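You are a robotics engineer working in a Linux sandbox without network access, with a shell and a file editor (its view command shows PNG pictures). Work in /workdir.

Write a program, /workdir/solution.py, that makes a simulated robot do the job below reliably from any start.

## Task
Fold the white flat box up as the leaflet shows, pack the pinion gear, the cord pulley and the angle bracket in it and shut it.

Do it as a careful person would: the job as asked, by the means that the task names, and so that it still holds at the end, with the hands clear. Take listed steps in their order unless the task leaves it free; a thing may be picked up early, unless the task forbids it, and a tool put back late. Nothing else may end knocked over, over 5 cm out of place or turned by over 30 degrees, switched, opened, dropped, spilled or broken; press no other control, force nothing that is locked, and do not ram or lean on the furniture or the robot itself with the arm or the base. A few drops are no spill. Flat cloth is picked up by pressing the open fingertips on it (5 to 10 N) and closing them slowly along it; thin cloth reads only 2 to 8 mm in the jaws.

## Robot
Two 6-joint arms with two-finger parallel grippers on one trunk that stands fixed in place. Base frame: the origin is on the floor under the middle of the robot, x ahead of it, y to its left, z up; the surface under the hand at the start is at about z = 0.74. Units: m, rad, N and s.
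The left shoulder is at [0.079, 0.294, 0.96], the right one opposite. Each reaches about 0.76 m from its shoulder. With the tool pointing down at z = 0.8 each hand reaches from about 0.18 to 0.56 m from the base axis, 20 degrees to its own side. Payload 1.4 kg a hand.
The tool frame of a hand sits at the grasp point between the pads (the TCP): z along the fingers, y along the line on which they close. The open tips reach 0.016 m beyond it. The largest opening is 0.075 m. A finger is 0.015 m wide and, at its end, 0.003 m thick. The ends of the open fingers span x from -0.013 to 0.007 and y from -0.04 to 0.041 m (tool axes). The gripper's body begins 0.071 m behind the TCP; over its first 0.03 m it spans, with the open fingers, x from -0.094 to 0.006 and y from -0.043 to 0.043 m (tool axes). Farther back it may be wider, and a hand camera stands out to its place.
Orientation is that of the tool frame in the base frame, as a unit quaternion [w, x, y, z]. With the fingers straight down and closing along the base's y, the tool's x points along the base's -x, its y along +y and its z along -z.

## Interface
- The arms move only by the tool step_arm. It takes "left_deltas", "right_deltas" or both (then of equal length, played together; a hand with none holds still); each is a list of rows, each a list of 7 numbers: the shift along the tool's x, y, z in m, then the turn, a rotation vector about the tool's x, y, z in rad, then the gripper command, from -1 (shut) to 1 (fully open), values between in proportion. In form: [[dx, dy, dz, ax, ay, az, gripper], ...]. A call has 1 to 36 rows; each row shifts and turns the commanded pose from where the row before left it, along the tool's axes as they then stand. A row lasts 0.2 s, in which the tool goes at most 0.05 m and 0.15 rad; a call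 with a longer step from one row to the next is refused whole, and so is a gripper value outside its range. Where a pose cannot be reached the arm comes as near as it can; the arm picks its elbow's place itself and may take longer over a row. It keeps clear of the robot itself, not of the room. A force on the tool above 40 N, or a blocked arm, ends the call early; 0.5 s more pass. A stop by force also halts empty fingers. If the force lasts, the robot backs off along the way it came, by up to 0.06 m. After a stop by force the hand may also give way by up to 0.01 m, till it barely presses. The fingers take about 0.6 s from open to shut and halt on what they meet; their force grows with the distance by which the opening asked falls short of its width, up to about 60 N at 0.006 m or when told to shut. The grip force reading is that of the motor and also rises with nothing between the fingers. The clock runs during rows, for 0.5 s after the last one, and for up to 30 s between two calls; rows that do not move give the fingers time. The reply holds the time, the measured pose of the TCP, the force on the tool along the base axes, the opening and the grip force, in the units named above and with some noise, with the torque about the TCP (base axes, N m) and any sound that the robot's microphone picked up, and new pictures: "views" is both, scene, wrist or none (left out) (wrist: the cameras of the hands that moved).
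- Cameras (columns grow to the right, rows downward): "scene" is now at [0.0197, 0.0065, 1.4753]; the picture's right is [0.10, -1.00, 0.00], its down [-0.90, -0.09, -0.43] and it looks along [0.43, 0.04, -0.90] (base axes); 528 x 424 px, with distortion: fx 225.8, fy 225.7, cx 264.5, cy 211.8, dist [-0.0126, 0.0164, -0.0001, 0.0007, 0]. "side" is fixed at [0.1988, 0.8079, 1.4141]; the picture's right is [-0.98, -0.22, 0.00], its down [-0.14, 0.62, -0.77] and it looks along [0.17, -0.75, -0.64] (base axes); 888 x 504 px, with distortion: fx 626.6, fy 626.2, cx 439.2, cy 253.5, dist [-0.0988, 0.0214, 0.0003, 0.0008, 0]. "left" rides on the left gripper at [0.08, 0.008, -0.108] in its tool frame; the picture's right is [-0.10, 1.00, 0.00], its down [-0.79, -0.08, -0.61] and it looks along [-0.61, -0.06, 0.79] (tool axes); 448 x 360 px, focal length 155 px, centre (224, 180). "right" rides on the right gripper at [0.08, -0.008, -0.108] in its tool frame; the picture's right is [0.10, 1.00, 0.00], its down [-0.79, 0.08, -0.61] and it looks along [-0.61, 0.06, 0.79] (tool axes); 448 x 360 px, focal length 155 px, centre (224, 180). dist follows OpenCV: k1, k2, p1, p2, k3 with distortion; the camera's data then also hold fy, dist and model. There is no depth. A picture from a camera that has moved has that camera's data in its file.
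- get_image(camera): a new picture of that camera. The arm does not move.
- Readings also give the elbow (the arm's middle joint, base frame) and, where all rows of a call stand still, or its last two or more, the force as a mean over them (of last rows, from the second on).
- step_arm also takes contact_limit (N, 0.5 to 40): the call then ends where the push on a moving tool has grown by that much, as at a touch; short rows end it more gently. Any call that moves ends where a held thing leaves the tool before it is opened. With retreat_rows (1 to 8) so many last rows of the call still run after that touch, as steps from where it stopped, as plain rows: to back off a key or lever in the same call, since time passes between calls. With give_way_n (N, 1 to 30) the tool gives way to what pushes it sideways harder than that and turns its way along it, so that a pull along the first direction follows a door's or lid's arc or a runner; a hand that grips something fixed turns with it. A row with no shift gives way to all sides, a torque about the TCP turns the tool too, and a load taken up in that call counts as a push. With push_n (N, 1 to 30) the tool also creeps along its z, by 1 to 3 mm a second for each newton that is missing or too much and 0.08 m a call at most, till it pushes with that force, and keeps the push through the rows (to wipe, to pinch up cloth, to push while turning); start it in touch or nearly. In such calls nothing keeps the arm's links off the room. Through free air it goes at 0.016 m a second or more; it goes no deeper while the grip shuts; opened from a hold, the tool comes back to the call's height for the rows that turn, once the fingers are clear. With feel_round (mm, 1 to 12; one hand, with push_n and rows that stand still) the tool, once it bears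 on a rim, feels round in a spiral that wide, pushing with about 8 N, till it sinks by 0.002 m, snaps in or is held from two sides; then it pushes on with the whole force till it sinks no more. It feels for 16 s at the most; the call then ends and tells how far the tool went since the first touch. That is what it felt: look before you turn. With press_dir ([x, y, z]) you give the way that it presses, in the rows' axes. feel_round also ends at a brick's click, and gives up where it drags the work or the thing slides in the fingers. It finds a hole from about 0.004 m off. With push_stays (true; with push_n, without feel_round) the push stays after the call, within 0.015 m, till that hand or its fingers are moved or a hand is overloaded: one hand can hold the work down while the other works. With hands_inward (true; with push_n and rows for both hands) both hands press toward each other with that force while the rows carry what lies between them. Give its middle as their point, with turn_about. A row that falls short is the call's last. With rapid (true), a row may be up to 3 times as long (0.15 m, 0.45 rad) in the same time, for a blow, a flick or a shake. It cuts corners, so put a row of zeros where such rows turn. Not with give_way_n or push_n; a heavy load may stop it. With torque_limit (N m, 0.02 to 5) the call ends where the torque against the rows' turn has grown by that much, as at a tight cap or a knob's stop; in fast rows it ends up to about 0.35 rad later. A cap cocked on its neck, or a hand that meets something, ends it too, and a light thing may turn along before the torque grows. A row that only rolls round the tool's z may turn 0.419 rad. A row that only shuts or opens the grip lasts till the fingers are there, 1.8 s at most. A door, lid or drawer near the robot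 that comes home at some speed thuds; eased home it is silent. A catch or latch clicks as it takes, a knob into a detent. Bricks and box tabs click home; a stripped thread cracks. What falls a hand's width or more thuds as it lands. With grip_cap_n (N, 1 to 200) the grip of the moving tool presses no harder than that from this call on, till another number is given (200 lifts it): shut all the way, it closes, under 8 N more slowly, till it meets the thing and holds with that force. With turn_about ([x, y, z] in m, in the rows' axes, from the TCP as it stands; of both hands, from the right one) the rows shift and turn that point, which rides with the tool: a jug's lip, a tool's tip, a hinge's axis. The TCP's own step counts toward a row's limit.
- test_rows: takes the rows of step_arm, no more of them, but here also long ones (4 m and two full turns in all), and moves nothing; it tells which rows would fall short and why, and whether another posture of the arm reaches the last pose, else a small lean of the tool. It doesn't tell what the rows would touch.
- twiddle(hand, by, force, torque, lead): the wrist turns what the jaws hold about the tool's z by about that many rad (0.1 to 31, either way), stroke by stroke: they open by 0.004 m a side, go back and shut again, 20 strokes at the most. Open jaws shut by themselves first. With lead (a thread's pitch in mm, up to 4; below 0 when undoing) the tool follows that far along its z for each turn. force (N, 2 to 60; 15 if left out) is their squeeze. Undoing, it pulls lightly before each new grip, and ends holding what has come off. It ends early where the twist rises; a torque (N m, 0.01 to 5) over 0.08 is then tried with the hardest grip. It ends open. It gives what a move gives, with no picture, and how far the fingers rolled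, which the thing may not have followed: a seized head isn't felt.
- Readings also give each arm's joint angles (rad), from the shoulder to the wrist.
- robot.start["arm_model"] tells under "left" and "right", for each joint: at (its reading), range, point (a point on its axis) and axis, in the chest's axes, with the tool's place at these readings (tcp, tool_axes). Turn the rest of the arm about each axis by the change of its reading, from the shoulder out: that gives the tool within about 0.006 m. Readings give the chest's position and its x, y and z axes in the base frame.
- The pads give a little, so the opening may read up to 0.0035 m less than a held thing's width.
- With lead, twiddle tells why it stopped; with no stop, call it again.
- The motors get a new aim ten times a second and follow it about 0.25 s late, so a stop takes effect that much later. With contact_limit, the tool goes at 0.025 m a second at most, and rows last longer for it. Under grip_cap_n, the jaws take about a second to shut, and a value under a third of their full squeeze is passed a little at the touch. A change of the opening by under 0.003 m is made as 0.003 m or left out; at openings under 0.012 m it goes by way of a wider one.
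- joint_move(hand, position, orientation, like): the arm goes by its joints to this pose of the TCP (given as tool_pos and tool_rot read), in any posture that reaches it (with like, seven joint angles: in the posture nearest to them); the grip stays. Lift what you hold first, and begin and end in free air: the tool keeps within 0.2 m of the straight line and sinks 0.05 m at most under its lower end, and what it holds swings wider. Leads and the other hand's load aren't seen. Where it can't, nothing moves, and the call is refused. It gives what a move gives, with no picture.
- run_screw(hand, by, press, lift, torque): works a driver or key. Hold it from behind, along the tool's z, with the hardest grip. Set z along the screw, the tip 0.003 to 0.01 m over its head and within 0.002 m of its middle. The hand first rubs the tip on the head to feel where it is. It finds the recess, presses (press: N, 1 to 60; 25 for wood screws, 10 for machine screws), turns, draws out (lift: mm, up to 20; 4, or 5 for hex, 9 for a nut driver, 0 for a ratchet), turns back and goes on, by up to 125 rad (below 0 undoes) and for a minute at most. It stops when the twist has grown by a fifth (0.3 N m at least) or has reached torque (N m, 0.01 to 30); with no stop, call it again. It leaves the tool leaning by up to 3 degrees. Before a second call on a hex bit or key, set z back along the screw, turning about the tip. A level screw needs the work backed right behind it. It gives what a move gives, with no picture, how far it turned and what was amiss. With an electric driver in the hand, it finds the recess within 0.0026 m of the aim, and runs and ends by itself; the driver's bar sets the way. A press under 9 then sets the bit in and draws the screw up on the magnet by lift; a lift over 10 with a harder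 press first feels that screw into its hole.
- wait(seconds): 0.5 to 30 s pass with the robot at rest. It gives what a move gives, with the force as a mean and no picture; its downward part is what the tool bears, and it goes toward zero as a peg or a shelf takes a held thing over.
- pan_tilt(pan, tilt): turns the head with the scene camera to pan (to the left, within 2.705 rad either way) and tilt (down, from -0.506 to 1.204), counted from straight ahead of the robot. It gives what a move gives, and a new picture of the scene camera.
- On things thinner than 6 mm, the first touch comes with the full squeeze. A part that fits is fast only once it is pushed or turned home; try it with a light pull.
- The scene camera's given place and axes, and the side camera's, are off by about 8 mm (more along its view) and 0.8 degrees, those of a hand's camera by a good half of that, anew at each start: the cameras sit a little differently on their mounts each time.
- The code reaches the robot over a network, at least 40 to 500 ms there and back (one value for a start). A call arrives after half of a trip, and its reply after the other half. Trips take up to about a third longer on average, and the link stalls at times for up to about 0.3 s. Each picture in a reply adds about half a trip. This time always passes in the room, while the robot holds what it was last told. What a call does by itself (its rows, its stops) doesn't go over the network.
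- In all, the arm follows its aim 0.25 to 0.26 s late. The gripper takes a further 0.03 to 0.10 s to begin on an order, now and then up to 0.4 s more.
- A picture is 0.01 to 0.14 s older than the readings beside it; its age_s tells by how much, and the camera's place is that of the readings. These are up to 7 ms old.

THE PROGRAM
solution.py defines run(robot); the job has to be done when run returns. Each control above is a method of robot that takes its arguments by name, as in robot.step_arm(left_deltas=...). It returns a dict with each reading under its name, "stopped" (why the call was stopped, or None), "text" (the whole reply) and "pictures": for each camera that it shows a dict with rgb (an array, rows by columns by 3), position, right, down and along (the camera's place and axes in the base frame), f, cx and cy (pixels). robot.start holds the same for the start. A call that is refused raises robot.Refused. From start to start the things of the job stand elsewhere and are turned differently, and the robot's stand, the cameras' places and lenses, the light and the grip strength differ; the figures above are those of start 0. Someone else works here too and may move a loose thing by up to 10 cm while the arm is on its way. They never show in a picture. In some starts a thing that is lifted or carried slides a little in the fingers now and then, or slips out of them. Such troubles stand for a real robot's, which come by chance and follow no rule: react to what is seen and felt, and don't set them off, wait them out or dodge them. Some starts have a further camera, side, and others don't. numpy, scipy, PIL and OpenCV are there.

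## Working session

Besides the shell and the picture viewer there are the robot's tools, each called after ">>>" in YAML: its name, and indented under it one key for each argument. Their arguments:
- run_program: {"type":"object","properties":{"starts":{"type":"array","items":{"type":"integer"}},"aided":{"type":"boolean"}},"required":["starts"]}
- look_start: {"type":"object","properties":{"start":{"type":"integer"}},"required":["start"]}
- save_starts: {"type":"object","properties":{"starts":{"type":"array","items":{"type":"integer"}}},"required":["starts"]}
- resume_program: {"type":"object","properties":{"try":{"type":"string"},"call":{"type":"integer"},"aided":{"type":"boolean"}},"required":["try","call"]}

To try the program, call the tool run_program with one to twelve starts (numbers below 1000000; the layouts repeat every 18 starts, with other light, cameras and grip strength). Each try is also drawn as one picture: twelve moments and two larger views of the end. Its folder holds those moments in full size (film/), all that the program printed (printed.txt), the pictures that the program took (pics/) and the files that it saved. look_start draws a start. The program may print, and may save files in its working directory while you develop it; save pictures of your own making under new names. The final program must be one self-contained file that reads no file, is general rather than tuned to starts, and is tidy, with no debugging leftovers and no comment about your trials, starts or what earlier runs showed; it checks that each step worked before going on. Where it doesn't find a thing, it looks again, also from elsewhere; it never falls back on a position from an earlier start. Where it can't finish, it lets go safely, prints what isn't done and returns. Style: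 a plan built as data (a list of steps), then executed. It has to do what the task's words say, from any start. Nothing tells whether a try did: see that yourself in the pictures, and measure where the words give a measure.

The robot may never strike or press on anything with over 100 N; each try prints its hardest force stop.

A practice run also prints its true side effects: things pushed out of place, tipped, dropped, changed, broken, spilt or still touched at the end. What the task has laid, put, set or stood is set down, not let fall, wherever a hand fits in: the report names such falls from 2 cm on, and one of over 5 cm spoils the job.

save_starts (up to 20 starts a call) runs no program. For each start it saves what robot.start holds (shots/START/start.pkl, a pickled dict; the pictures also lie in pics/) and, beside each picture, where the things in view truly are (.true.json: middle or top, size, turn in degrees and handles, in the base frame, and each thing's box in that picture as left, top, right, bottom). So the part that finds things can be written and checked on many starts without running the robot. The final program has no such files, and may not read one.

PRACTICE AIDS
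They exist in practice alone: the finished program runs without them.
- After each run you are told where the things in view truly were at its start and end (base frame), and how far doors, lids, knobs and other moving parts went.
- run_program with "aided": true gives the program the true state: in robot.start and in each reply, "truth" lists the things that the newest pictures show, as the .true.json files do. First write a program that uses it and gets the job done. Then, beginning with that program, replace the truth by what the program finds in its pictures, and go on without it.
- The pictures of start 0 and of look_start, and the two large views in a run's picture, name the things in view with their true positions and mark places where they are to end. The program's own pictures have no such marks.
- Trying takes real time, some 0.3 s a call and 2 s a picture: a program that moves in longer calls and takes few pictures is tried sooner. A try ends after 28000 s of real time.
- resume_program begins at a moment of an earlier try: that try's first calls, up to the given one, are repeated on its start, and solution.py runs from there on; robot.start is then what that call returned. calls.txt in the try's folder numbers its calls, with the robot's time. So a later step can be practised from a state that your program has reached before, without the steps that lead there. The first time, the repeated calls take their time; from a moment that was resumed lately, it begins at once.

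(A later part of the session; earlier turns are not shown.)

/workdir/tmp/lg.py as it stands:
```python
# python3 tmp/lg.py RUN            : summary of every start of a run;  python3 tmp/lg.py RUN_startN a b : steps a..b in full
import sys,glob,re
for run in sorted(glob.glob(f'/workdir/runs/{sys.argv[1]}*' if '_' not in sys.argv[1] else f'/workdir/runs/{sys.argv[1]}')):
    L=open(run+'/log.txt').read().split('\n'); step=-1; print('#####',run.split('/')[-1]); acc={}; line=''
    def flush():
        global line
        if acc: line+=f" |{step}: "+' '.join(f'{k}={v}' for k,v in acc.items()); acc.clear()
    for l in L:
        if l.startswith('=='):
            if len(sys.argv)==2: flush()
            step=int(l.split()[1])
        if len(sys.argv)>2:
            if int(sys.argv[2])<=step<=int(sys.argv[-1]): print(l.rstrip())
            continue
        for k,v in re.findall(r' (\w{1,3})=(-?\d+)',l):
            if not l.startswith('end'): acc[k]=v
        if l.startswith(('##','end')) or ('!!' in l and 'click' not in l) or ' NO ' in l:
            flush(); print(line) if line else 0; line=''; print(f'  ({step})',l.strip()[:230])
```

>>> run_program:
  starts: [0,2,3,8,12,13]
  aided: true

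```text
start 0: the program ran to its end; ended at 723 s after 343 calls; force stops 0; side effects: none; picture: runs/073_start0/film.png
truly, at the start (base frame, m): white flat box middle [0.394, 0.121, 0.741], turned -105.0 degrees; pinion gear middle [0.246, 0.295, 0.751], turned 155.0 degrees; white flat box inside top [0.396, 0.121, 0.743], turned -105.0 degrees; cord pulley middle [0.327, -0.13, 0.75], turned 113.0 degrees; angle bracket middle [0.496, -0.062, 0.751], turned 154.0 degrees; white flat box right front ear middle [0.287, 0.042, 0.741], turned to 0.0 degrees (shut 90.0, open 0.0); white flat box right side middle [0.366, 0.02, 0.741], turned to 0.0 degrees (shut 90.0, open 0.0); white flat box left front ear middle [0.343, 0.244, 0.741], turned to 0.0 degrees (shut 90.0, open 0.0); white flat box front wall middle [0.316, 0.143, 0.741], turned to -0.0 degrees (shut 90.0, open 0.0); white flat box wall top middle [0.295, 0.148, 0.741], turned to -0.0 degrees (shut 90.0, open 0.0); white flat box left side middle [0.422, 0.223, 0.741], turned to 0.0 degrees (shut 90.0, open 0.0); white flat box inner wall middle [0.274, 0.154, 0.741], turned to 0.0 degrees (shut 90.0, open 0.0); white flat box right back ear middle [0.444, -0.001, 0.741], turned to 0.0 degrees (shut 90.0, open 0.0); white flat box left back ear middle [0.499, 0.201, 0.741], turned to 0.0 degrees (shut 90.0, open 0.0); white flat box back wall middle [0.472, 0.1, 0.741], turned to -0.0 degrees (shut 90.0, open 0.0); white flat box left lid wing middle [0.573, 0.171, 0.741], turned to 0.0 degrees (shut 90.0, open 0.0)
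truly, at the end (base frame, m): white flat box middle [0.383, -0.085, 0.741], turned 1.0 degrees; pinion gear middle [0.333, -0.079, 0.754], turned -133.0 degrees; white flat box inside top [0.383, -0.084, 0.743], turned 1.0 degrees; cord pulley middle [0.374, -0.047, 0.753], turned 101.0 degrees; angle bracket middle [0.407, -0.084, 0.754], turned 172.0 degrees; white flat box wall top middle [0.383, -0.145, 0.779], turned to 86.4 degrees (shut 90.0, open 0.0); white flat box left front ear middle [0.319, -0.145, 0.76], turned to 89.4 degrees (shut 90.0, open 0.0); white flat box front wall middle [0.384, -0.148, 0.76], turned to 89.2 degrees (shut 90.0, open 0.0); white flat box inner wall middle [0.383, -0.141, 0.761], turned to 92.5 degrees (shut 90.0, open 0.0); white flat box right front ear middle [0.447, -0.144, 0.759], turned to 89.5 degrees (shut 90.0, open 0.0); white flat box left side middle [0.296, -0.086, 0.76], turned to 88.7 degrees (shut 90.0, open 0.0); white flat box lid flap middle [0.382, 0.005, 0.891], turned to 64.7 degrees (shut 90.0, open 0.0); white flat box left lid wing middle [0.3, -0.005, 0.831], turned to 90.8 degrees (shut 90.0, open 0.0); white flat box lid middle [0.382, 0.009, 0.827], turned to 33.3 degrees (shut 90.0, open 0.0); white flat box right side middle [0.469, -0.084, 0.76], turned to 91.3 degrees (shut 90.0, open 0.0); white flat box left back ear middle [0.316, -0.025, 0.76], turned to 85.0 degrees (shut 90.0, open 0.0)
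truly, parts that move: white flat box right front ear turns from 90 (shut) to 0 (open) degrees: 0 at the start, -24.5 to 149.2 on the way, 89.5 at the end; white flat box right side turns from 90 (shut) to 0 (open) degrees: 0 at the start, 0 to 144.6 on the way, 91.3 at the end; white flat box left front ear turns from 90 (shut) to 0 (open) degrees: 0 at the start, -22.9 to 148.6 on the way, 89.4 at the end; white flat box front wall turns from 90 (shut) to 0 (open) degrees: -0 at the start, -0.1 to 91.1 on the way, 89.2 at the end; white flat box wall top turns from 90 (shut) to 0 (open) degrees: -0 at the start, -0 to 98.5 on the way, 86.4 at the end; white flat box left side turns from 90 (shut) to 0 (open) degrees: 0 at the start, 0 to 144 on the way, 88.7 at the end; white flat box inner wall turns from 90 (shut) to 0 (open) degrees: 0 at the start, 0 to 111 on the way, 92.5 at the end; white flat box right back ear turns from 90 (shut) to 0 (open) degrees: 0 at the start, -24.5 to 145.2 on the way, 87.3 at the end
[177] Could not crease the front wall's top: an arm was stopped in row 11 (left hand): the arm was blocked; the commanded pose is now the measured one
[326] Could not shut the lid: the flap does not go in
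[333] Could not shut the lid: the right hand does not have the rolled front
[340] Could not shut the lid: the right hand does not have the rolled front
[340] Not done: shut the lid.

start 2: the program ran to its end; ended at 788 s after 336 calls; force stops 1, the hardest at 40 N; side effects: flatbox inner is still touched; flatbox flap is still touched; picture: runs/073_start2/film.png
truly, at the start (base frame, m): white flat box middle [0.371, 0.045, 0.741], turned -41.0 degrees; pinion gear middle [0.508, 0.324, 0.751], turned 176.0 degrees; white flat box inside top [0.373, 0.046, 0.743], turned -41.0 degrees; cord pulley middle [0.529, -0.224, 0.75], turned -82.0 degrees; angle bracket middle [0.493, -0.14, 0.751], turned -15.0 degrees; white flat box left side middle [0.292, 0.113, 0.741], turned to 0.0 degrees (shut 90.0, open 0.0); white flat box left back ear middle [0.344, 0.174, 0.741], turned to 0.0 degrees (shut 90.0, open 0.0); white flat box left front ear middle [0.238, 0.051, 0.741], turned to -0.0 degrees (shut 90.0, open 0.0); white flat box left lid wing middle [0.403, 0.228, 0.741], turned to 0.0 degrees (shut 90.0, open 0.0); white flat box back wall middle [0.424, 0.106, 0.741], turned to -0.0 degrees (shut 90.0, open 0.0); white flat box lid middle [0.474, 0.164, 0.741], turned to -0.0 degrees (shut 90.0, open 0.0); white flat box front wall middle [0.318, -0.017, 0.741], turned to -0.0 degrees (shut 90.0, open 0.0); white flat box wall top middle [0.304, -0.033, 0.741], turned to -0.0 degrees (shut 90.0, open 0.0); white flat box inner wall middle [0.29, -0.05, 0.741], turned to 0.0 degrees (shut 90.0, open 0.0); white flat box lid flap middle [0.521, 0.218, 0.741], turned to 0.0 degrees (shut 90.0, open 0.0); white flat box right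 back ear middle [0.503, 0.038, 0.741], turned to 0.0 degrees (shut 90.0, open 0.0)
truly, at the end (base frame, m): white flat box middle [0.375, -0.002, 0.767], turned 0.0 degrees; pinion gear middle [0.321, 0.002, 0.779], turned 178.0 degrees; white flat box inside top [0.375, 0.0, 0.768], turned 0.0 degrees; cord pulley middle [0.363, 0.027, 0.773], turned -82.0 degrees; angle bracket middle [0.413, -0.012, 0.782], turned -1.0 degrees; white flat box wall top middle [0.375, -0.052, 0.816], turned to 84.8 degrees (shut 90.0, open 0.0); white flat box front wall middle [0.375, -0.059, 0.798], turned to 89.2 degrees (shut 90.0, open 0.0); white flat box inner wall middle [0.375, -0.052, 0.797], turned to 94.1 degrees (shut 90.0, open 0.0); white flat box lid flap middle [0.375, -0.047, 0.798], turned to 84.1 degrees (shut 90.0, open 0.0); white flat box right front ear middle [0.439, -0.057, 0.797], turned to 89.4 degrees (shut 90.0, open 0.0); white flat box left front ear middle [0.311, -0.056, 0.797], turned to 89.4 degrees (shut 90.0, open 0.0); white flat box lid middle [0.375, 0.013, 0.801], turned to 94.9 degrees (shut 90.0, open 0.0); white flat box right side middle [0.462, 0.001, 0.785], turned to 89.8 degrees (shut 90.0, open 0.0); white flat box right lid wing middle [0.458, 0.008, 0.788], turned to 88.8 degrees (shut 90.0, open 0.0); white flat box left side middle [0.289, 0.003, 0.785], turned to 89.8 degrees (shut 90.0, open 0.0); white flat box left lid wing middle [0.293, 0.009, 0.788], turned to 88.5 degrees (shut 90.0, open 0.0)
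truly, parts that move: white flat box left side turns from 90 (shut) to 0 (open) degrees: 0 at the start, 0 to 142.9 on the way, 89.8 at the end; white flat box left back ear turns from 90 (shut) to 0 (open) degrees: 0 at the start, -19.8 to 142.5 on the way, 89.1 at the end; white flat box left front ear turns from 90 (shut) to 0 (open) degrees: -0 at the start, -19.8 to 149 on the way, 89.4 at the end; white flat box left lid wing turns from 90 (shut) to 0 (open) degrees: 0 at the start, 0 to 152.3 on the way, 88.5 at the end; white flat box back wall turns from 90 (shut) to 0 (open) degrees: -0 at the start, -2.5 to 91.3 on the way, 85.5 at the end; white flat box lid turns from 90 (shut) to 0 (open) degrees: -0 at the start, -1.4 to 96.9 on the way, 94.9 at the end; white flat box front wall turns from 90 (shut) to 0 (open) degrees: -0 at the start, -0.1 to 90.9 on the way, 89.2 at the end; white flat box wall top turns from 90 (shut) to 0 (open) degrees: -0 at the start, -0 to 98.7 on the way, 84.8 at the end
[317] Could not shut the lid: an arm was stopped in row 5 (left hand): the force on the tool passed its limit at 40 N (the readings are from after the stop); the commanded pose is now the measured one
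[328] Could not shut the lid: an arm fell short of its aim
[331] Could not shut the lid: an arm fell short of its aim
[331] Not done: shut the lid.
[333] Could not take the hands clear: an arm fell short of its aim

start 3: the program ran to its end; ended at 682 s after 312 calls; force stops 0; side effects: none; picture: runs/073_start3/film.png
truly, at the start (base frame, m): white flat box middle [0.267, -0.029, 0.741], turned -87.0 degrees; pinion gear middle [0.227, 0.149, 0.751], turned 125.0 degrees; white flat box inside top [0.268, -0.028, 0.743], turned -87.0 degrees; cord pulley middle [0.456, -0.229, 0.75], turned 32.0 degrees; angle bracket middle [0.215, -0.227, 0.751], turned -165.0 degrees; white flat box left side middle [0.261, 0.076, 0.741], turned to 0.0 degrees (shut 90.0, open 0.0); white flat box left back ear middle [0.341, 0.081, 0.741], turned to 0.0 degrees (shut 90.0, open 0.0); white flat box left front ear middle [0.179, 0.072, 0.741], turned to 0.0 degrees (shut 90.0, open 0.0); white flat box back wall middle [0.348, -0.024, 0.741], turned to -0.0 degrees (shut 90.0, open 0.0); white flat box front wall middle [0.185, -0.033, 0.741], turned to -0.0 degrees (shut 90.0, open 0.0); white flat box wall top middle [0.164, -0.034, 0.741], turned to -0.0 degrees (shut 90.0, open 0.0); white flat box inner wall middle [0.142, -0.036, 0.741], turned to -0.0 degrees (shut 90.0, open 0.0); white flat box left lid wing middle [0.421, 0.076, 0.741], turned to 0.0 degrees (shut 90.0, open 0.0); white flat box lid middle [0.424, -0.02, 0.741], turned to -0.0 degrees (shut 90.0, open 0.0); white flat box right side middle [0.272, -0.134, 0.741], turned to 0.0 degrees (shut 90.0, open 0.0); white flat box right back ear middle [0.353, -0.129, 0.741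], turned to 0.0 degrees (shut 90.0, open 0.0)
truly, at the end (base frame, m): white flat box middle [0.371, -0.029, 0.741], turned 0.0 degrees; pinion gear middle [0.318, -0.03, 0.754], turned 137.0 degrees; white flat box inside top [0.371, -0.028, 0.743], turned 0.0 degrees; cord pulley middle [0.363, -0.002, 0.753], turned 33.0 degrees; angle bracket middle [0.394, -0.039, 0.754], turned -179.0 degrees; white flat box wall top middle [0.371, -0.089, 0.779], turned to 84.6 degrees (shut 90.0, open 0.0); white flat box left front ear middle [0.307, -0.089, 0.76], turned to 89.5 degrees (shut 90.0, open 0.0); white flat box front wall middle [0.371, -0.092, 0.76], turned to 89.2 degrees (shut 90.0, open 0.0); white flat box inner wall middle [0.371, -0.085, 0.761], turned to 94.3 degrees (shut 90.0, open 0.0); white flat box lid flap middle [0.371, -0.08, 0.763], turned to 84.5 degrees (shut 90.0, open 0.0); white flat box right front ear middle [0.435, -0.089, 0.76], turned to 89.5 degrees (shut 90.0, open 0.0); white flat box left side middle [0.284, -0.03, 0.76], turned to 89.8 degrees (shut 90.0, open 0.0); white flat box left lid wing middle [0.289, -0.024, 0.765], turned to 91.4 degrees (shut 90.0, open 0.0); white flat box lid middle [0.371, -0.022, 0.778], turned to 94.4 degrees (shut 90.0, open 0.0); white flat box left back ear middle [0.305, 0.03, 0.76], turned to 89.1 degrees (shut 90.0, open 0.0); white flat box back wall middle [0.371, 0.035, 0.76], turned to 85.9 degrees (shut 90.0, open 0.0)
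truly, parts that move: white flat box left side turns from 90 (shut) to 0 (open) degrees: 0 at the start, 0 to 145.7 on the way, 89.8 at the end; white flat box left back ear turns from 90 (shut) to 0 (open) degrees: 0 at the start, -27.4 to 145.8 on the way, 89.1 at the end; white flat box left front ear turns from 90 (shut) to 0 (open) degrees: 0 at the start, -27.5 to 149.4 on the way, 89.5 at the end; white flat box back wall turns from 90 (shut) to 0 (open) degrees: -0 at the start, -3.6 to 91.6 on the way, 85.9 at the end; white flat box front wall turns from 90 (shut) to 0 (open) degrees: -0 at the start, -0.1 to 90.7 on the way, 89.2 at the end; white flat box wall top turns from 90 (shut) to 0 (open) degrees: -0 at the start, -0 to 98.4 on the way, 84.6 at the end; white flat box inner wall turns from 90 (shut) to 0 (open) degrees: -0 at the start, -0 to 109.4 on the way, 94.3 at the end; white flat box left lid wing turns from 90 (shut) to 0 (open) degrees: 0 at the start, 0 to 153.6 on the way, 91.4 at the end
[284] Could not shut the lid: the box is not as it should be
[311] The box is folded, packed and shut.

start 8: the program ran to its end; ended at 709 s after 311 calls; force stops 2, the hardest at 40 N; side effects: none; picture: runs/073_start8/film.png
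truly, at the start (base frame, m): white flat box middle [0.438, -0.009, 0.741], turned -114.0 degrees; pinion gear middle [0.284, 0.156, 0.751], turned -149.0 degrees; white flat box inside top [0.439, -0.01, 0.743], turned -114.0 degrees; cord pulley middle [0.433, -0.247, 0.75], turned 110.0 degrees; angle bracket middle [0.324, -0.347, 0.751], turned -70.0 degrees; white flat box inner wall middle [0.324, 0.042, 0.741], turned to 0.0 degrees (shut 90.0, open 0.0); white flat box wall top middle [0.343, 0.033, 0.741], turned to -0.0 degrees (shut 90.0, open 0.0); white flat box front wall middle [0.363, 0.024, 0.741], turned to -0.0 degrees (shut 90.0, open 0.0); white flat box left front ear middle [0.406, 0.12, 0.741], turned to 0.0 degrees (shut 90.0, open 0.0); white flat box right front ear middle [0.32, -0.071, 0.741], turned to 0.0 degrees (shut 90.0, open 0.0); white flat box left side middle [0.481, 0.087, 0.741], turned to 0.0 degrees (shut 90.0, open 0.0); white flat box right side middle [0.395, -0.105, 0.741], turned to 0.0 degrees (shut 90.0, open 0.0); white flat box back wall middle [0.512, -0.043, 0.741], turned to -0.0 degrees (shut 90.0, open 0.0); white flat box right back ear middle [0.468, -0.138, 0.741], turned to 0.0 degrees (shut 90.0, open 0.0); white flat box left back ear middle [0.554, 0.053, 0.741], turned to 0.0 degrees (shut 90.0, open 0.0); white flat box right lid wing middle [0.544, -0.162, 0.741], turned to 0.0 degrees (shut 90.0, open 0.0)
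truly, at the end (base frame, m): white flat box middle [0.378, -0.036, 0.742], turned -2.0 degrees; pinion gear middle [0.324, -0.035, 0.754], turned -119.0 degrees; white flat box inside top [0.378, -0.034, 0.743], turned -2.0 degrees; cord pulley middle [0.363, -0.006, 0.753], turned 110.0 degrees; angle bracket middle [0.412, -0.045, 0.754], turned -1.0 degrees; white flat box lid flap middle [0.384, 0.174, 0.809], turned to 1.4 degrees (shut 90.0, open 0.0); white flat box left lid wing middle [0.287, 0.118, 0.773], turned to 0.2 degrees (shut 90.0, open 0.0); white flat box lid middle [0.382, 0.113, 0.772], turned to 31.4 degrees (shut 90.0, open 0.0); white flat box wall top middle [0.376, -0.095, 0.779], turned to 85.8 degrees (shut 90.0, open 0.0); white flat box left front ear middle [0.312, -0.093, 0.76], turned to 89.4 degrees (shut 90.0, open 0.0); white flat box front wall middle [0.376, -0.099, 0.76], turned to 89.2 degrees (shut 90.0, open 0.0); white flat box inner wall middle [0.376, -0.091, 0.761], turned to 93.1 degrees (shut 90.0, open 0.0); white flat box right lid wing middle [0.478, 0.112, 0.773], turned to 0.2 degrees (shut 90.0, open 0.0); white flat box right front ear middle [0.44, -0.097, 0.759], turned to 89.5 degrees (shut 90.0, open 0.0); white flat box left back ear middle [0.312, 0.035, 0.76], turned to 61.9 degrees (shut 90.0, open 0.0); white flat box left side middle [0.291, -0.033, 0.76], turned to 88.7 degrees (shut 90.0, open 0.0)
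truly, parts that move: white flat box inner wall turns from 90 (shut) to 0 (open) degrees: 0 at the start, 0 to 110.3 on the way, 93.1 at the end; white flat box wall top turns from 90 (shut) to 0 (open) degrees: -0 at the start, -0 to 98.3 on the way, 85.8 at the end; white flat box front wall turns from 90 (shut) to 0 (open) degrees: -0 at the start, -0 to 90.8 on the way, 89.2 at the end; white flat box left front ear turns from 90 (shut) to 0 (open) degrees: 0 at the start, -23 to 148.4 on the way, 89.4 at the end; white flat box right front ear turns from 90 (shut) to 0 (open) degrees: 0 at the start, -25.3 to 148.8 on the way, 89.5 at the end; white flat box left side turns from 90 (shut) to 0 (open) degrees: 0 at the start, 0 to 144.1 on the way, 88.7 at the end; white flat box right side turns from 90 (shut) to 0 (open) degrees: 0 at the start, 0 to 144.9 on the way, 91.2 at the end; white flat box back wall turns from 90 (shut) to 0 (open) degrees: -0 at the start, -2.6 to 1.7 on the way, -0 at the end
[198] Could not roll the front over the ears: an arm was stopped in row 3 (right hand): the force on the tool passed its limit at 40 N (the readings are from after the stop); the commanded pose is now the measured one
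[218] Could not pack the pinion gear: an arm was stopped in row 5 (left hand): the force on the tool passed its limit at 40 N (the readings are from after the stop); the commanded pose is now the measured one
[276] Could not raise the back: the back wall stands at 21 degrees
[292] Could not raise the back: the back wall stands at 22 degrees
[308] Could not raise the back: the back wall stands at 23 degrees
[308] Not done: raise the back; fold the lid's right wing in; fold the lid's left wing in; fold the lid's flap in; shut the lid.

start 12: the program ran to its end; ended at 678 s after 301 calls; force stops 0; side effects: none; picture: runs/073_start12/film.png
truly, at the start (base frame, m): white flat box middle [0.276, -0.071, 0.741], turned -94.0 degrees; pinion gear middle [0.463, 0.113, 0.751], turned 81.0 degrees; white flat box inside top [0.278, -0.071, 0.743], turned -94.0 degrees; cord pulley middle [0.382, -0.277, 0.75], turned -163.0 degrees; angle bracket middle [0.238, -0.252, 0.751], turned 166.0 degrees; white flat box left side middle [0.283, 0.034, 0.741], turned to 0.0 degrees (shut 90.0, open 0.0); white flat box left front ear middle [0.202, 0.039, 0.741], turned to 0.0 degrees (shut 90.0, open 0.0); white flat box left back ear middle [0.364, 0.028, 0.741], turned to 0.0 degrees (shut 90.0, open 0.0); white flat box front wall middle [0.195, -0.065, 0.741], turned to -0.0 degrees (shut 90.0, open 0.0); white flat box back wall middle [0.357, -0.077, 0.741], turned to -0.0 degrees (shut 90.0, open 0.0); white flat box wall top middle [0.173, -0.064, 0.741], turned to -0.0 degrees (shut 90.0, open 0.0); white flat box right side middle [0.269, -0.176, 0.741], turned to 0.0 degrees (shut 90.0, open 0.0); white flat box inner wall middle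 [0.152, -0.062, 0.741], turned to -0.0 degrees (shut 90.0, open 0.0); white flat box right back ear middle [0.349, -0.181, 0.741], turned to 0.0 degrees (shut 90.0, open 0.0); white flat box left lid wing middle [0.442, 0.013, 0.741], turned to 0.0 degrees (shut 90.0, open 0.0); white flat box right front ear middle [0.187, -0.17, 0.741], turned to 0.0 degrees (shut 90.0, open 0.0)
truly, at the end (base frame, m): white flat box middle [0.369, -0.035, 0.741], turned -1.0 degrees; pinion gear middle [0.32, -0.03, 0.754], turned 97.0 degrees; white flat box inside top [0.369, -0.033, 0.743], turned -1.0 degrees; cord pulley middle [0.361, -0.003, 0.753], turned -165.0 degrees; angle bracket middle [0.391, -0.043, 0.754], turned 179.0 degrees; white flat box wall top middle [0.369, -0.094, 0.779], turned to 86.8 degrees (shut 90.0, open 0.0); white flat box left front ear middle [0.305, -0.093, 0.76], turned to 89.4 degrees (shut 90.0, open 0.0); white flat box front wall middle [0.368, -0.098, 0.76], turned to 89.2 degrees (shut 90.0, open 0.0); white flat box inner wall middle [0.369, -0.09, 0.761], turned to 92.1 degrees (shut 90.0, open 0.0); white flat box lid flap middle [0.369, -0.086, 0.765], turned to 85.1 degrees (shut 90.0, open 0.0); white flat box left side middle [0.283, -0.033, 0.76], turned to 89.7 degrees (shut 90.0, open 0.0); white flat box left lid wing middle [0.288, -0.029, 0.766], turned to 91.4 degrees (shut 90.0, open 0.0); white flat box lid middle [0.369, -0.027, 0.779], turned to 93.6 degrees (shut 90.0, open 0.0); white flat box left back ear middle [0.305, 0.026, 0.76], turned to 89.1 degrees (shut 90.0, open 0.0); white flat box back wall middle [0.37, 0.029, 0.76], turned to 85.8 degrees (shut 90.0, open 0.0); white flat box right lid wing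 middle [0.451, -0.031, 0.766], turned to 92.1 degrees (shut 90.0, open 0.0)
truly, parts that move: white flat box left side turns from 90 (shut) to 0 (open) degrees: 0 at the start, 0 to 145.5 on the way, 89.7 at the end; white flat box left front ear turns from 90 (shut) to 0 (open) degrees: 0 at the start, -26.9 to 148.9 on the way, 89.4 at the end; white flat box left back ear turns from 90 (shut) to 0 (open) degrees: 0 at the start, -26.9 to 142.4 on the way, 89.1 at the end; white flat box front wall turns from 90 (shut) to 0 (open) degrees: -0 at the start, -0 to 90.7 on the way, 89.2 at the end; white flat box back wall turns from 90 (shut) to 0 (open) degrees: -0 at the start, -5 to 91 on the way, 85.8 at the end; white flat box wall top turns from 90 (shut) to 0 (open) degrees: -0 at the start, -0 to 98.4 on the way, 86.8 at the end; white flat box right side turns from 90 (shut) to 0 (open) degrees: 0 at the start, 0 to 146.1 on the way, 88.7 at the end; white flat box inner wall turns from 90 (shut) to 0 (open) degrees: -0 at the start, -0 to 109.8 on the way, 92.1 at the end
[300] The box is folded, packed and shut.

start 13: the program ran to its end; ended at 704 s after 328 calls; force stops 2, the hardest at 40 N; side effects: none; picture: runs/073_start13/film.png
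truly, at the start (base frame, m): white flat box middle [0.365, 0.139, 0.741], turned -126.0 degrees; pinion gear middle [0.446, 0.39, 0.751], turned 56.0 degrees; white flat box inside top [0.366, 0.138, 0.743], turned -126.0 degrees; cord pulley middle [0.454, -0.157, 0.75], turned -17.0 degrees; angle bracket middle [0.274, -0.168, 0.751], turned -115.0 degrees; white flat box right back ear middle [0.368, 0.007, 0.741], turned to 0.0 degrees (shut 90.0, open 0.0); white flat box right lid wing middle [0.437, -0.033, 0.741], turned to 0.0 degrees (shut 90.0, open 0.0); white flat box right side middle [0.303, 0.054, 0.741], turned to 0.0 degrees (shut 90.0, open 0.0); white flat box front wall middle [0.299, 0.187, 0.741], turned to -0.0 degrees (shut 90.0, open 0.0); white flat box wall top middle [0.282, 0.2, 0.741], turned to -0.0 degrees (shut 90.0, open 0.0); white flat box inner wall middle [0.264, 0.212, 0.741], turned to -0.0 degrees (shut 90.0, open 0.0); white flat box left front ear middle [0.361, 0.272, 0.741], turned to 0.0 degrees (shut 90.0, open 0.0); white flat box left side middle [0.427, 0.223, 0.741], turned to 0.0 degrees (shut 90.0, open 0.0); white flat box back wall middle [0.43, 0.091, 0.741], turned to -0.0 degrees (shut 90.0, open 0.0); white flat box right front ear middle [0.237, 0.103, 0.741], turned to -0.0 degrees (shut 90.0, open 0.0); white flat box lid middle [0.492, 0.046, 0.741], turned to -0.0 degrees (shut 90.0, open 0.0)
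truly, at the end (base frame, m): white flat box middle [0.373, -0.025, 0.741], turned 1.0 degrees; pinion gear middle [0.32, -0.023, 0.754], turned 55.0 degrees; white flat box inside top [0.373, -0.023, 0.743], turned 1.0 degrees; cord pulley middle [0.365, 0.005, 0.753], turned -32.0 degrees; angle bracket middle [0.394, -0.033, 0.754], turned -178.0 degrees; white flat box wall top middle [0.374, -0.085, 0.779], turned to 86.5 degrees (shut 90.0, open 0.0); white flat box left front ear middle [0.31, -0.086, 0.76], turned to 89.4 degrees (shut 90.0, open 0.0); white flat box front wall middle [0.374, -0.088, 0.76], turned to 89.2 degrees (shut 90.0, open 0.0); white flat box inner wall middle [0.374, -0.081, 0.761], turned to 92.4 degrees (shut 90.0, open 0.0); white flat box lid flap middle [0.374, -0.076, 0.765], turned to 84.9 degrees (shut 90.0, open 0.0); white flat box right front ear middle [0.438, -0.083, 0.76], turned to 89.4 degrees (shut 90.0, open 0.0); white flat box left side middle [0.286, -0.027, 0.76], turned to 89.7 degrees (shut 90.0, open 0.0); white flat box left lid wing middle [0.291, -0.022, 0.765], turned to 91.6 degrees (shut 90.0, open 0.0); white flat box lid middle [0.372, -0.017, 0.779], turned to 93.9 degrees (shut 90.0, open 0.0); white flat box left back ear middle [0.306, 0.033, 0.76], turned to 89.1 degrees (shut 90.0, open 0.0); white flat box back wall middle [0.371, 0.039, 0.76], turned to 85.8 degrees (shut 90.0, open 0.0)
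truly, parts that move: white flat box right back ear turns from 90 (shut) to 0 (open) degrees: 0 at the start, -21.1 to 145.1 on the way, 89.1 at the end; white flat box right lid wing turns from 90 (shut) to 0 (open) degrees: 0 at the start, 0 to 154.7 on the way, 92.3 at the end; white flat box right side turns from 90 (shut) to 0 (open) degrees: 0 at the start, 0 to 143.3 on the way, 88.7 at the end; white flat box front wall turns from 90 (shut) to 0 (open) degrees: -0 at the start, -0.1 to 90.7 on the way, 89.2 at the end; white flat box wall top turns from 90 (shut) to 0 (open) degrees: -0 at the start, -0 to 98.3 on the way, 86.5 at the end; white flat box inner wall turns from 90 (shut) to 0 (open) degrees: -0 at the start, -0 to 109.7 on the way, 92.4 at the end; white flat box left front ear turns from 90 (shut) to 0 (open) degrees: 0 at the start, -28 to 149.3 on the way, 89.4 at the end; white flat box left side turns from 90 (shut) to 0 (open) degrees: 0 at the start, 0 to 146.1 on the way, 89.7 at the end
[51] Could not bring the box before the robot: an arm was stopped in row 6 (left hand): the force on the tool passed its limit at 40 N (the readings are from after the stop); the commanded pose is now the measured one
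[226] Could not roll the front over the ears: an arm was stopped in row 3 (right hand): the force on the tool passed its limit at 40 N (the readings are from after the stop); the commanded pose is now the measured one
[327] The box is folded, packed and shut.
```

```bash
cd /workdir
for s in 0 2; do python3 tmp/lg.py 073_start$s 22 22 | cut -c1-230; done
```

```text
##### 073_start0
== 22 shut the lid (call 314, 665 s)
315 clasp l[-71 308 193]w30.0 r[1 -60 20]F[-1 0 -4]w8.9 box[384 -21]-1 gear[334 -20 754] pulley[376 10 753] bracket[407 -31 754] bw=37 lf=43
316   see s ok 44/60 d[4 4 3] e[-10 5 4] bw~45/1(37) lf~54/2(43)
317 lower_lid l[-1 106 53]F[0 -3 0]w43.2 bw=50
318 swing l[-2 55 61]F[2 -10 1]w43.2 r[-6 -59 21]F[0 7 -3]w8.9 box[384 -17]-1 gear[334 -15 754] pulley[375 15 753] bracket[407 -26 754] lbe=92 bw=91 l=18 rbe=93
319 lower_lid r[-10 -63 29]F[1 4 2]w18.8 bracket[407 -28 754] wt=86 lbe=95 rbe=95
320 swing l[-3 31 53]F[0 -2 -2]w55.4 r[-12 -70 25]F[1 1 0]w18.8 box[385 -23]0 gear[335 -22 754] pulley[376 9 753] bracket[408 -34 754] lbe=98 l=65 rbe=98
321 lower_lid r[0 -82 61]w24.8 lbe=93 rbe=93
322   see r ok 82/113 d[-2 -6 -3] e[-13 1 0] lf~54/3(43) llw~84/4(91) lbe~87/3(93) rbe~87/3(93)
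323 poise_lid l[-2 36 55]F[0 -2 -2]w55.4 box[384 -25]0 gear[334 -24 754] pulley[376 7 753] lbe=90 l=60 rbe=90
324   see r ok 81/97 d[-1 -1 0] e[-12 2 0] lf~54/3(43) llw~84/4(91)
325 tuck_flap l[-2 37 58]F[0 -5 -3]w55.4 r[2 -44 58]F[0 5 -2]w24.4 box[385 -27]0 gear[335 -26 754] pulley[376 5 753] bracket[408 -37 754] l=54 lf=104
326 tuck_flap l[-2 34 55]F[0 -9 -14]w61.1 r[2 -42 54]F[2 11 -10]w24.1 l=57 lf=98
## Could not shut the lid: the flap does not go in
327 let_go l[-2 42 95]F[0 1 5]w74.9 r[-1 -62 69]w74.9 box[382 -64]0 gear[332 -63 754] pulley[373 -31 753] bracket[405 -73 754] bw=64 l=36 lf=65
329   see s NO 48/64 d[0 0 0] e[-10 41 0] bw~91/40(64) l~59/40(34) lf~54/5(65) llw~84/4(91) l=34
329   see s ok 48/63 d[14 17 -13] e[-12 34 5] bw~140/5(64) l~35/7(34) lf~53/5(65) llw~83/4(91)
330 clasp r[0 -59 80]w29.4 bw=51
331   see r ok 44/77 d[1 1 -4] e[-11 35 1] bw~139/5(51) lf~53/5(65)
332 clasp r[-2 -61 18]w29.4 lbe=85 rbe=87
333 clasp r[-4 -63 11]F[0 0 -2]w0.0
## Could not shut the lid: the right hand does not have the rolled front
334 let_go l[-66 321 194]w74.9 r[0 -60 65]w74.9 box[382 -76]1 gear[332 -72 754] pulley[373 -40 753] bracket[406 -83 754]
336   see s NO 48/66 d[0 0 0] e[-11 47 0] bw~139/40(50) l~35/40(34) lf~53/5(65) llw~84/4(91) lbe~90/5(85)
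336   see s ok 48/65 d[5 5 -5] e[-11 40 2] bw~151/6(50) l~16/8(34) lf~52/4(65) llw~83/4(91) lbe~92/4(85)
336   see s ok 47/60 d[11 5 -18] e[-12 36 7] bw~146/6(50) l~25/8(34) lf~53/5(65) llw~84/4(91)
337 clasp r[3 -57 80]w30.0
338   see r ok 62/102 d[5 -1 -1] e[-6 39 1] bw~151/6(50) l~19/8(34) lf~52/4(65) rs~99/2(91)
339 clasp r[0 -58 20]w30.0
340 clasp r[-3 -64 11]F[0 0 -2]w0.0
## Could not shut the lid: the right hand does not have the rolled front
## Not done: shut the lid.
341 let_go l[-71 330 194]w74.9 r[1 -61 64]w74.6 box[383 -85]1 gear[333 -79 754] pulley[374 -47 753] bw=49
end 723 s box[383 -85]1 gear[333 -79 754] pulley[374 -47 753] bracket[407 -84 754] lfe=89 iw=92 ls=89 wt=86 fw=89 lbe=85 rfe=90 bw=49 rs=91 llw=91 l=33 rbe=87 rlw=92 lf=65

##### 073_start2
== 22 shut the lid (call 299, 723 s)
300 clasp l[-70 312 190]w29.9 r[-1 -61 18]F[-1 0 -3]w8.8 box[382 -21]0 gear[329 -15 754] pulley[369 9 753] bracket[419 -29 754] bw=41
301   see s ok 72/81 d[3 6 0] e[-9 7 0]
302 lower_lid l[-2 107 53]F[1 -3 -1]w42.9 l=-0 bw=49
303 swing l[-2 55 62]F[1 -8 -3]w43.1 r[-3 -58 18]F[0 6 -3]w8.8 box[382 -13]0 gear[330 -8 754] pulley[369 16 754] bracket[419 -21 754] lbe=93 l=15 bw=91 rbe=93
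304 lower_lid r[-6 -65 30]F[0 4 1]w18.3 box[383 -15]0 gear[330 -11 754] pulley[370 14 753] bracket[419 -24 754] lbe=95 rbe=95
305 swing l[-1 33 53]F[0 -5 -4]w56.8 r[-4 -74 24]F[0 2 -1]w18.3 box[383 -23]0 gear[330 -20 754] pulley[370 6 753] bracket[420 -32 754] lbe=102 l=55 rbe=102
306 lower_lid r[0 -83 59]w24.2 box[381 -29]0 gear[328 -25 754] pulley[368 0 753] bracket[418 -38 754] lbe=93 l=51 rbe=92
307   see r ok 105/123 d[3 -15 -1] e[-5 0 0] bw~82/1(91) l~62/2(51) lbe~84/3(92) rbe~83/3(92)
308 poise_lid l[-5 41 53]F[0 -3 -5]w57.0 box[382 -31]0 gear[328 -27 754] pulley[369 -2 753] bracket[418 -40 754] l=52
309   see r ok 105/124 d[0 -2 0] e[-6 0 0] lbe~84/4(91) rbe~83/3(91)
310 poise_lid l[-6 41 49]F[0 -3 -6]w57.0 l=63
311   see r ok 90/112 d[-4 0 0] e[-10 0 0] lbe~84/4(91) rbe~83/4(91)
312 tuck_flap l[-2 40 50]F[0 -6 -7]w57.0 r[2 -44 48]F[0 5 -1]w24.0 l=61 lf=110
313 tuck_flap l[-2 32 45]F[0 -8 -16]w59.8 r[3 -46 24]F[0 4 2]w24.0 box[382 -36]0 gear[328 -32 754] pulley[369 -7 753] bracket[418 -45 754] l=74 lf=114
314 tuck_flap l[-2 31 45]F[0 -8 -26]w60.1 r[3 -48 24]F[-1 2 3]w23.8 l=76
   !! 315 ['stopped in row 5 (left hand): the force on the tool passed its limit at 40 N (the readings are from after the stop); the commanded pose is now the mea']
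## Could not shut the lid: an arm was stopped in row 5 (left hand): the force on the tool passed its limit at 40 N (the readings are from after the stop); the commanded pose is now the measured one
318 let_go l[-1 68 72]w74.8 r[4 -102 82]w75.0 box[380 -42]-1 gear[327 -38 754] pulley[368 -12 753] bracket[417 -51 754] lbe=89 l=92 bw=86 lf=86 rbe=89
320   see s ok 82/82 d[0 -13 0] e[-8 -1 0] bw~86/2(86) l~95/2(92) lf~54/5(86) ls=89
321 clasp r[3 -57 79]w30.1 rs=89
322   see r ok 162/187 d[0 1 0] e[-8 -1 0] lf~60/2(86)
323 clasp r[0 -59 34]F[0 2 -10]w29.9 l=97 lf=82
324 clasp r[1 -58 33]F[0 1 -13]w8.6 l=94 iw=96
325 clasp l[-71 311 189]w74.8 r[1 -71 34]F[-1 3 -11]w8.6 box[381 -32]0 gear[328 -29 754] pulley[369 -4 753] bracket[418 -43 754]
326   see s ok 56/57 d[2 -12 0] e[-9 0 0] lf~59/2(83)
   !! 327 ['left hand out of reach, approached as far as the arm can: row 9 (row 9: the arm would meet the other arm; short by 0.011 m and 0.0 rad)']
## Could not shut the lid: an arm fell short of its aim
329 let_go l[-3 61 209]F[0 1 5]w72.8 r[-2 -50 59]w74.8 box[380 3]-1 t11 gear[326 7 768] pulley[368 32 763] bracket[418 -7 772] llw=89 lf=84 iw=94 wt=85 rlw=89
   !! 330 ['right hand out of reach, approached as far as the arm can: row 1 (row 1: the arm would meet the other arm; short by 0.004 m and 0.0 rad)']
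## Could not shut the lid: an arm fell short of its aim
## Not done: shut the lid.
   !! 332 ['right hand out of reach, approached as far as the arm can: row 4 (row 4: the arm would meet the other arm; short by 0.011 m and 0.0 rad)']
## Could not take the hands clear: an arm fell short of its aim
end 788 s box[375 -2]0 t12 gear[321 2 779] pulley[363 27 773] bracket[413 -12 782] llw=88 lbe=89 ls=90 l=95 bw=86 rfe=89 lf=84 iw=94 lfe=89 wt=85 fw=89 rs=90 rbe=89 rlw=89
```

```bash
cd /workdir; python3 tmp/lg.py 073_start0 18 21 | cut -c1-200 | sed -E 's/(gear|pulley|bracket)\[[^]]*\]//g'; for s in 3 12 13; do python3 tmp/lg.py 073_start$s 21 22 | cut -c1-230| sed -E 's/(gear|pulley|bracket)\[[^]]*\]//g'; done
```

```text
##### 073_start0
== 18 raise the back (call 275, 565 s)
276 clasp r[0 -62 77]w29.7
277   see r ok 120/123 d[0 0 0] e[-11 0 1]
278 clasp r[0 -62 21]w29.7
279 clasp r[0 -63 20]F[0 0 -6]w8.9 box[380 -30]0    iw=92
280 clasp l[-74 321 191]w51.8 r[1 -60 20]F[0 0 -2]w8.9
281   see s ok 66/67 d[0 2 1] e[-10 2 1]
282 raise_back l[2 272 14]w0.0 r[0 -66 20]F[1 0 -1]w8.9 box[380 -31]0 t9   
283 raise_back l[-2 226 12]w0.0
284 raise_back l[-2 216 48]F[0 -1 2]w0.0 r[-1 -61 20]F[0 0 -7]w8.9 box[381 -31]-1    l=10
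285 raise_back l[0 28 152]F[0 -2 0]w0.0 l=16 lf=2
287 raise_back l[-68 318 192]w0.0 r[-1 -63 20]F[0 1 -3]w8.9 bw=47
288   see s ok 63/64 d[1 -1 -1] e[-11 3 1] bw~48/2(47)
== 19 fold the lid's right wing in (call 288, 590 s)
289 clasp l[102 370 192]w0.0 r[0 -53 20]F[0 -1 -2]w8.9 box[367 -82]24 t1    l=5
290   see s ok 67/67 d[-3 9 0] e[-10 1 1]
291 fold_wing l[122 159 139]w36.0
292   see l ok 54/83 d[-4 0 1] e[-15 2 1]
293 fold_wing l[101 135 99]w36.0
294 pinch_flap l[100 134 99]w2.0 rlw=15
295 fold_wing l[64 134 100]w2.3 box[366 -87]26    l=7 rlw=153 lf=-11
297 fold_wing l[77 134 162]w24.1 l=5 rlw=92 lf=-1
298   see l ok 42/49 d[3 0 1] e[-11 7 0] rlw~89/3(92)
== 20 fold the lid's left wing in (call 298, 618 s)
299 clasp l[-105 402 192]w24.1 r[-1 -57 19]F[0 0 -2]w8.9 box[477 -87]10   
300   see s ok 61/63 d[-3 5 1] e[-10 2 1]
301 fold_wing l[-119 163 137]w36.0
302   see l ok 90/92 d[3 0 0] e[-8 2 1]
303 fold_wing l[-102 140 94]F[5 -6 -7]w36.0
304 pinch_flap l[-100 138 94]F[4 -4 -5]w2.0 llw=14
305 fold_wing l[-66 134 95]F[1 2 5]w2.0 llw=152 lf=-12
307 fold_wing l[-79 145 156]F[0 1 5]w24.1 llw=91 lf=-1
308   see l ok 81/82 d[1 0 0] e[-8 3 0] llw~85/4(91)
== 21 fold the lid's flap in (call 308, 650 s)
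309 clasp l[-273 291 191]w24.1 r[2 -58 20]F[-1 1 -4]w8.9 box[402 -100]-30    bw=45
310   see s ok 51/54 d[3 1 1] e[-9 1 1]
311 fold_flap l[-3 172 123]w44.9  
312 pinch_flap l[0 172 126]w2.0 lf=7
313 fold_flap l[2 164 112]w2.0 box[403 -100]-32   l=6 lf=107
314 fold_flap l[-13 151 157]w30.0 l=4 lf=55
##### 073_start3
== 21 fold the lid's flap in (call 269, 586 s)
270 clasp l[-274 293 190]w23.9 r[1 -58 17]F[0 0 -2]w8.8 box[397 -95]-29   
271   see s ok 43/57 d[4 0 0] e[-3 -5 -1]
272 fold_flap l[-1 178 118]w45.0
273 pinch_flap l[0 178 119]w2.0 lf=5
274 fold_flap l[0 174 102]w2.2 lf=107
275 fold_flap l[-15 160 153]F[-5 -1 4]w30.1 lf=55
== 22 shut the lid (call 275, 602 s)
276 clasp l[-71 310 190]w30.1 r[0 -60 17]F[-1 0 -2]w8.8 box[374 -16]1    bw=41
277   see s ok 61/82 d[3 6 0] e[-1 2 -1]
278 lower_lid l[-2 107 54]F[1 -3 -1]w40.5 bw=48
279 swing l[-2 54 62]F[0 -7 -5]w40.7 r[-4 -60 17]F[0 6 -2]w8.8 box[373 -10]2    rbe=92 lbe=92 bw=91 l=14
280 lower_lid r[-4 -64 29]F[0 4 2]w18.7   rbe=95 lbe=95 fw=91 wt=86
281 swing l[-1 37 51]F[-1 -6 -5]w58.0 r[-4 -76 23]F[0 3 -1]w18.7 box[374 -22]1    rbe=108 lbe=108 fw=89 l=44
282 lower_lid r[0 -82 59]w24.7 box[373 -69]2    rbe=86 lbe=87 bw=59 l=21
283   see r NO 15/77 d[0 0 0] e[0 55 -2] bw~90/3(59) l~71/4(21)
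284   see s NO 9/45 d[0 0 0] e[0 55 -2] bw~90/3(59) l~71/4(21)
## Could not shut the lid: the box is not as it should be
285 let_go l[-1 54 96]w74.0 r[-1 -93 103]w74.5 box[373 -86]1    bw=50
287   see s NO 22/73 d[0 0 0] e[0 72 -1] bw~90/40(50) l~71/40(20)
287   see s ok 71/87 d[6 7 -1] e[-3 -5 -1] bw~50/3(50) l~20/4(20)
288 clasp r[0 -59 78]w29.5
289   see r ok 101/102 d[0 0 0] e[-3 -5 -1]
290 clasp r[-2 -59 17]w29.5
291 clasp r[-3 -60 15]F[0 0 -4]w8.6 l=20 iw=94
292 clasp l[-70 311 191]w74.0 r[-3 -63 16]F[0 0 -1]w8.6 box[372 -20]1   
293   see s ok 49/69 d[1 -4 0] e[-1 -4 -1]
294 lower_lid l[-3 95 58]F[1 -4 1]w41.9 bw=53
295 swing l[-1 61 60]F[1 -11 -3]w41.8 r[-3 -48 16]F[0 6 0]w8.8 box[373 -8]1    rbe=90 lbe=90 bw=91 l=26
296 lower_lid r[-2 -56 28]F[-1 3 2]w18.7 box[372 -13]2    fw=91 wt=84 l=29
297 swing l[-2 29 53]F[0 -3 -4]w58.1 r[-6 -61 25]F[0 0 0]w18.5 box[372 -16]1    rbe=92 lbe=92 fw=89 l=69
298 lower_lid r[0 -81 60]w24.7 rbe=90 lbe=91
299   see r ok 86/99 d[-1 3 -1] e[-2 -5 -2] rbe~84/2(90)
300 poise_lid l[-2 24 56]F[0 -1 -2]w58.1 box[371 -19]0    l=63
301   see r ok 88/106 d[-1 -2 0] e[-2 -4 -1] rbe~84/3(90)
302 tuck_flap l[-1 26 57]F[0 -4 -3]w58.0 r[-1 -43 47]F[0 4 0]w24.1 l=62 lf=113
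303 tuck_flap l[-1 20 48]F[0 -5 -11]w61.0 r[-1 -44 22]F[0 3 3]w24.1 box[372 -23]0    l=75
304 tuck_flap l[-1 19 46]F[-1 -5 -20]w61.2 r[-1 -45 21]F[0 1 4]w24.3 l=80 lf=114
305 tuck_flap l[-1 13 38]F[-1 -1 -17]w58.3 r[-2 -85 64]w24.7 box[371 -29]0    bw=89 l=94 lf=86
306 shut_lid l[-1 13 38]F[0 -2 -21]w58.3
308 shut_lid l[1 28 94]w58.1 lbe=89 bw=86
310   see r ok 132/140 d[5 -9 0] e[3 -3 -1] l~102/3(94) rbe~84/4(89)
## The box is folded, packed and shut.
end 682 s box[371 -29]0    rs=89 rbe=89 rfe=90 lbe=89 ls=90 rlw=92 llw=91 lfe=90 bw=86 fw=89 wt=85 l=94 lf=84 iw=94

##### 073_start12
== 21 fold the lid's flap in (call 276, 614 s)
277 clasp l[-277 294 189]w24.2 r[1 -59 22]F[-1 1 -5]w9.0 box[391 -95]-30   
278   see s ok 36/56 d[0 2 0] e[-1 -3 0]
279 fold_flap l[-1 173 124]w44.9
280 pinch_flap l[0 173 125]w2.0 lf=4
281 fold_flap l[0 169 107]w2.0 bw=36 lf=105
282 fold_flap l[-15 153 155]w30.0 bw=44 lf=54
== 22 shut the lid (call 282, 630 s)
283 clasp l[-67 309 191]w30.0 r[1 -61 22]F[-1 1 -5]w9.0 box[371 -18]-1    bw=41 lf=52
284   see s ok 52/70 d[0 1 0] e[-1 -1 1] bw~47/1(41)
285 lower_lid l[-2 104 53]F[0 -1 -1]w42.9 bw=52
286 swing l[-2 55 61]F[0 -7 -4]w43.3 r[1 -58 22]F[0 7 -5]w9.0 box[370 -14]0    rbe=93 bw=91 lbe=92 l=19
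287 lower_lid r[0 -62 28]F[0 5 2]w21.5 rbe=95 fw=91 lbe=94 wt=87
288 swing l[-2 31 52]F[0 -3 -4]w56.9 r[-2 -67 23]F[-1 0 0]w21.1 box[371 -18]0    rbe=97 fw=89 lbe=97 l=65
289 lower_lid r[1 -81 60]w24.2 rbe=93 lbe=92
290   see r ok 47/69 d[1 -7 0] e[1 -7 0] lbe~84/3(92) rbe~87/3(92)
291 tuck_flap l[-5 33 54]F[0 -4 -3]w56.9 r[1 -43 45]F[0 5 -1]w23.8 box[370 -24]0    rbe=91 lbe=91 l=60 lf=112
292 tuck_flap l[-5 25 49]F[0 -5 -12]w59.7 r[2 -47 25]F[0 5 1]w23.8 box[370 -28]0    l=71
293 tuck_flap l[-5 24 48]F[-1 -5 -22]w60.1 r[2 -50 22]F[0 4 2]w23.8 l=76 lf=109
294 tuck_flap l[-5 17 39]F[0 -2 -20]w57.3 r[-1 -85 66]w24.2 box[370 -34]-1    l=93 lf=88
295 shut_lid l[-5 17 39]F[-1 -2 -24]w57.3
297 shut_lid l[0 33 89]w57.3 rbe=89 bw=86 lbe=89 lf=85
299   see r ok 113/117 d[0 4 0] e[2 13 0] bw~103/1(86) l~92/10(94)
## The box is folded, packed and shut.
end 678 s box[369 -35]-1    rs=89 rbe=89 rfe=89 rlw=92 bw=86 ls=90 fw=89 lfe=89 lbe=89 l=94 wt=87 llw=91 lf=85 iw=92

##### 073_start13
== 21 fold the lid's flap in (call 303, 640 s)
304 clasp l[-275 294 190]w24.1 r[1 -59 19]F[0 0 -3]w8.8 box[393 -90]-28    bw=45
305   see s ok 54/56 d[1 0 0] e[-2 -10 -2] rfe~82/3(90)
306 fold_flap l[-1 181 118]w45.1
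307 pinch_flap l[2 181 121]w2.0 lf=5
308 fold_flap l[1 172 104]w2.0 l=2 lf=106
309 fold_flap l[-15 161 155]w29.9 bw=43 lf=54
== 22 shut the lid (call 309, 657 s)
310 clasp l[-73 309 193]w29.9 r[-2 -59 19]F[0 0 -2]w8.8 box[369 -11]1   
311   see s ok 64/73 d[0 1 1] e[1 -8 0] rfe~82/3(90)
312 lower_lid l[-1 107 54]F[0 -2 -1]w42.0 bw=53 l=0
313 swing l[-1 55 64]F[1 -8 -4]w42.3 r[-1 -57 19]F[0 7 -2]w8.8 box[371 -8]2    lbe=92 bw=91 rbe=92 l=16
314 lower_lid r[1 -62 29]F[0 4 2]w21.3  wt=86 fw=91 lbe=94 rbe=94
315 swing l[-1 28 56]F[0 -2 -4]w56.8 r[-3 -68 25]F[0 1 -1]w21.1 box[372 -13]2    fw=89 l=60
316 lower_lid r[-1 -82 59]w24.0 lbe=92 rbe=92
317   see r ok 85/105 d[1 -3 -1] e[-1 -8 -2] lbe~85/3(92) lfe~83/1(89) rbe~86/3(92) rfe~81/3(89)
318 tuck_flap l[-2 30 56]F[0 -5 -4]w56.6 r[2 -44 51]F[0 4 -1]w23.6 lf=108
319 tuck_flap l[-3 23 48]F[-1 -6 -11]w59.5 r[2 -44 22]F[0 3 3]w23.6 box[372 -16]2    l=75 lf=113
320 tuck_flap l[-2 22 46]F[-1 -5 -22]w59.7 r[2 -46 21]F[-1 1 4]w23.6 l=80
321 tuck_flap l[-1 14 38]F[-1 -2 -18]w59.8 r[-1 -85 67]w24.0 box[373 -25]1    lbe=90 rbe=90 l=93 lf=88
322 shut_lid l[-1 13 39]F[-1 -2 -22]w57.0
324 shut_lid l[0 30 92]w56.8 bw=86 lf=85
326   see r ok 134/147 d[2 -11 0] e[0 -7 -1] l~96/2(94) lfe~83/1(89) rfe~82/2(89)
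## The box is folded, packed and shut.
end 703 s box[373 -25]1    lfe=89 iw=92 wt=86 fw=89 ls=90 rfe=89 lbe=89 rs=89 bw=86 rbe=89 rlw=92 l=94 llw=92 lf=85
```

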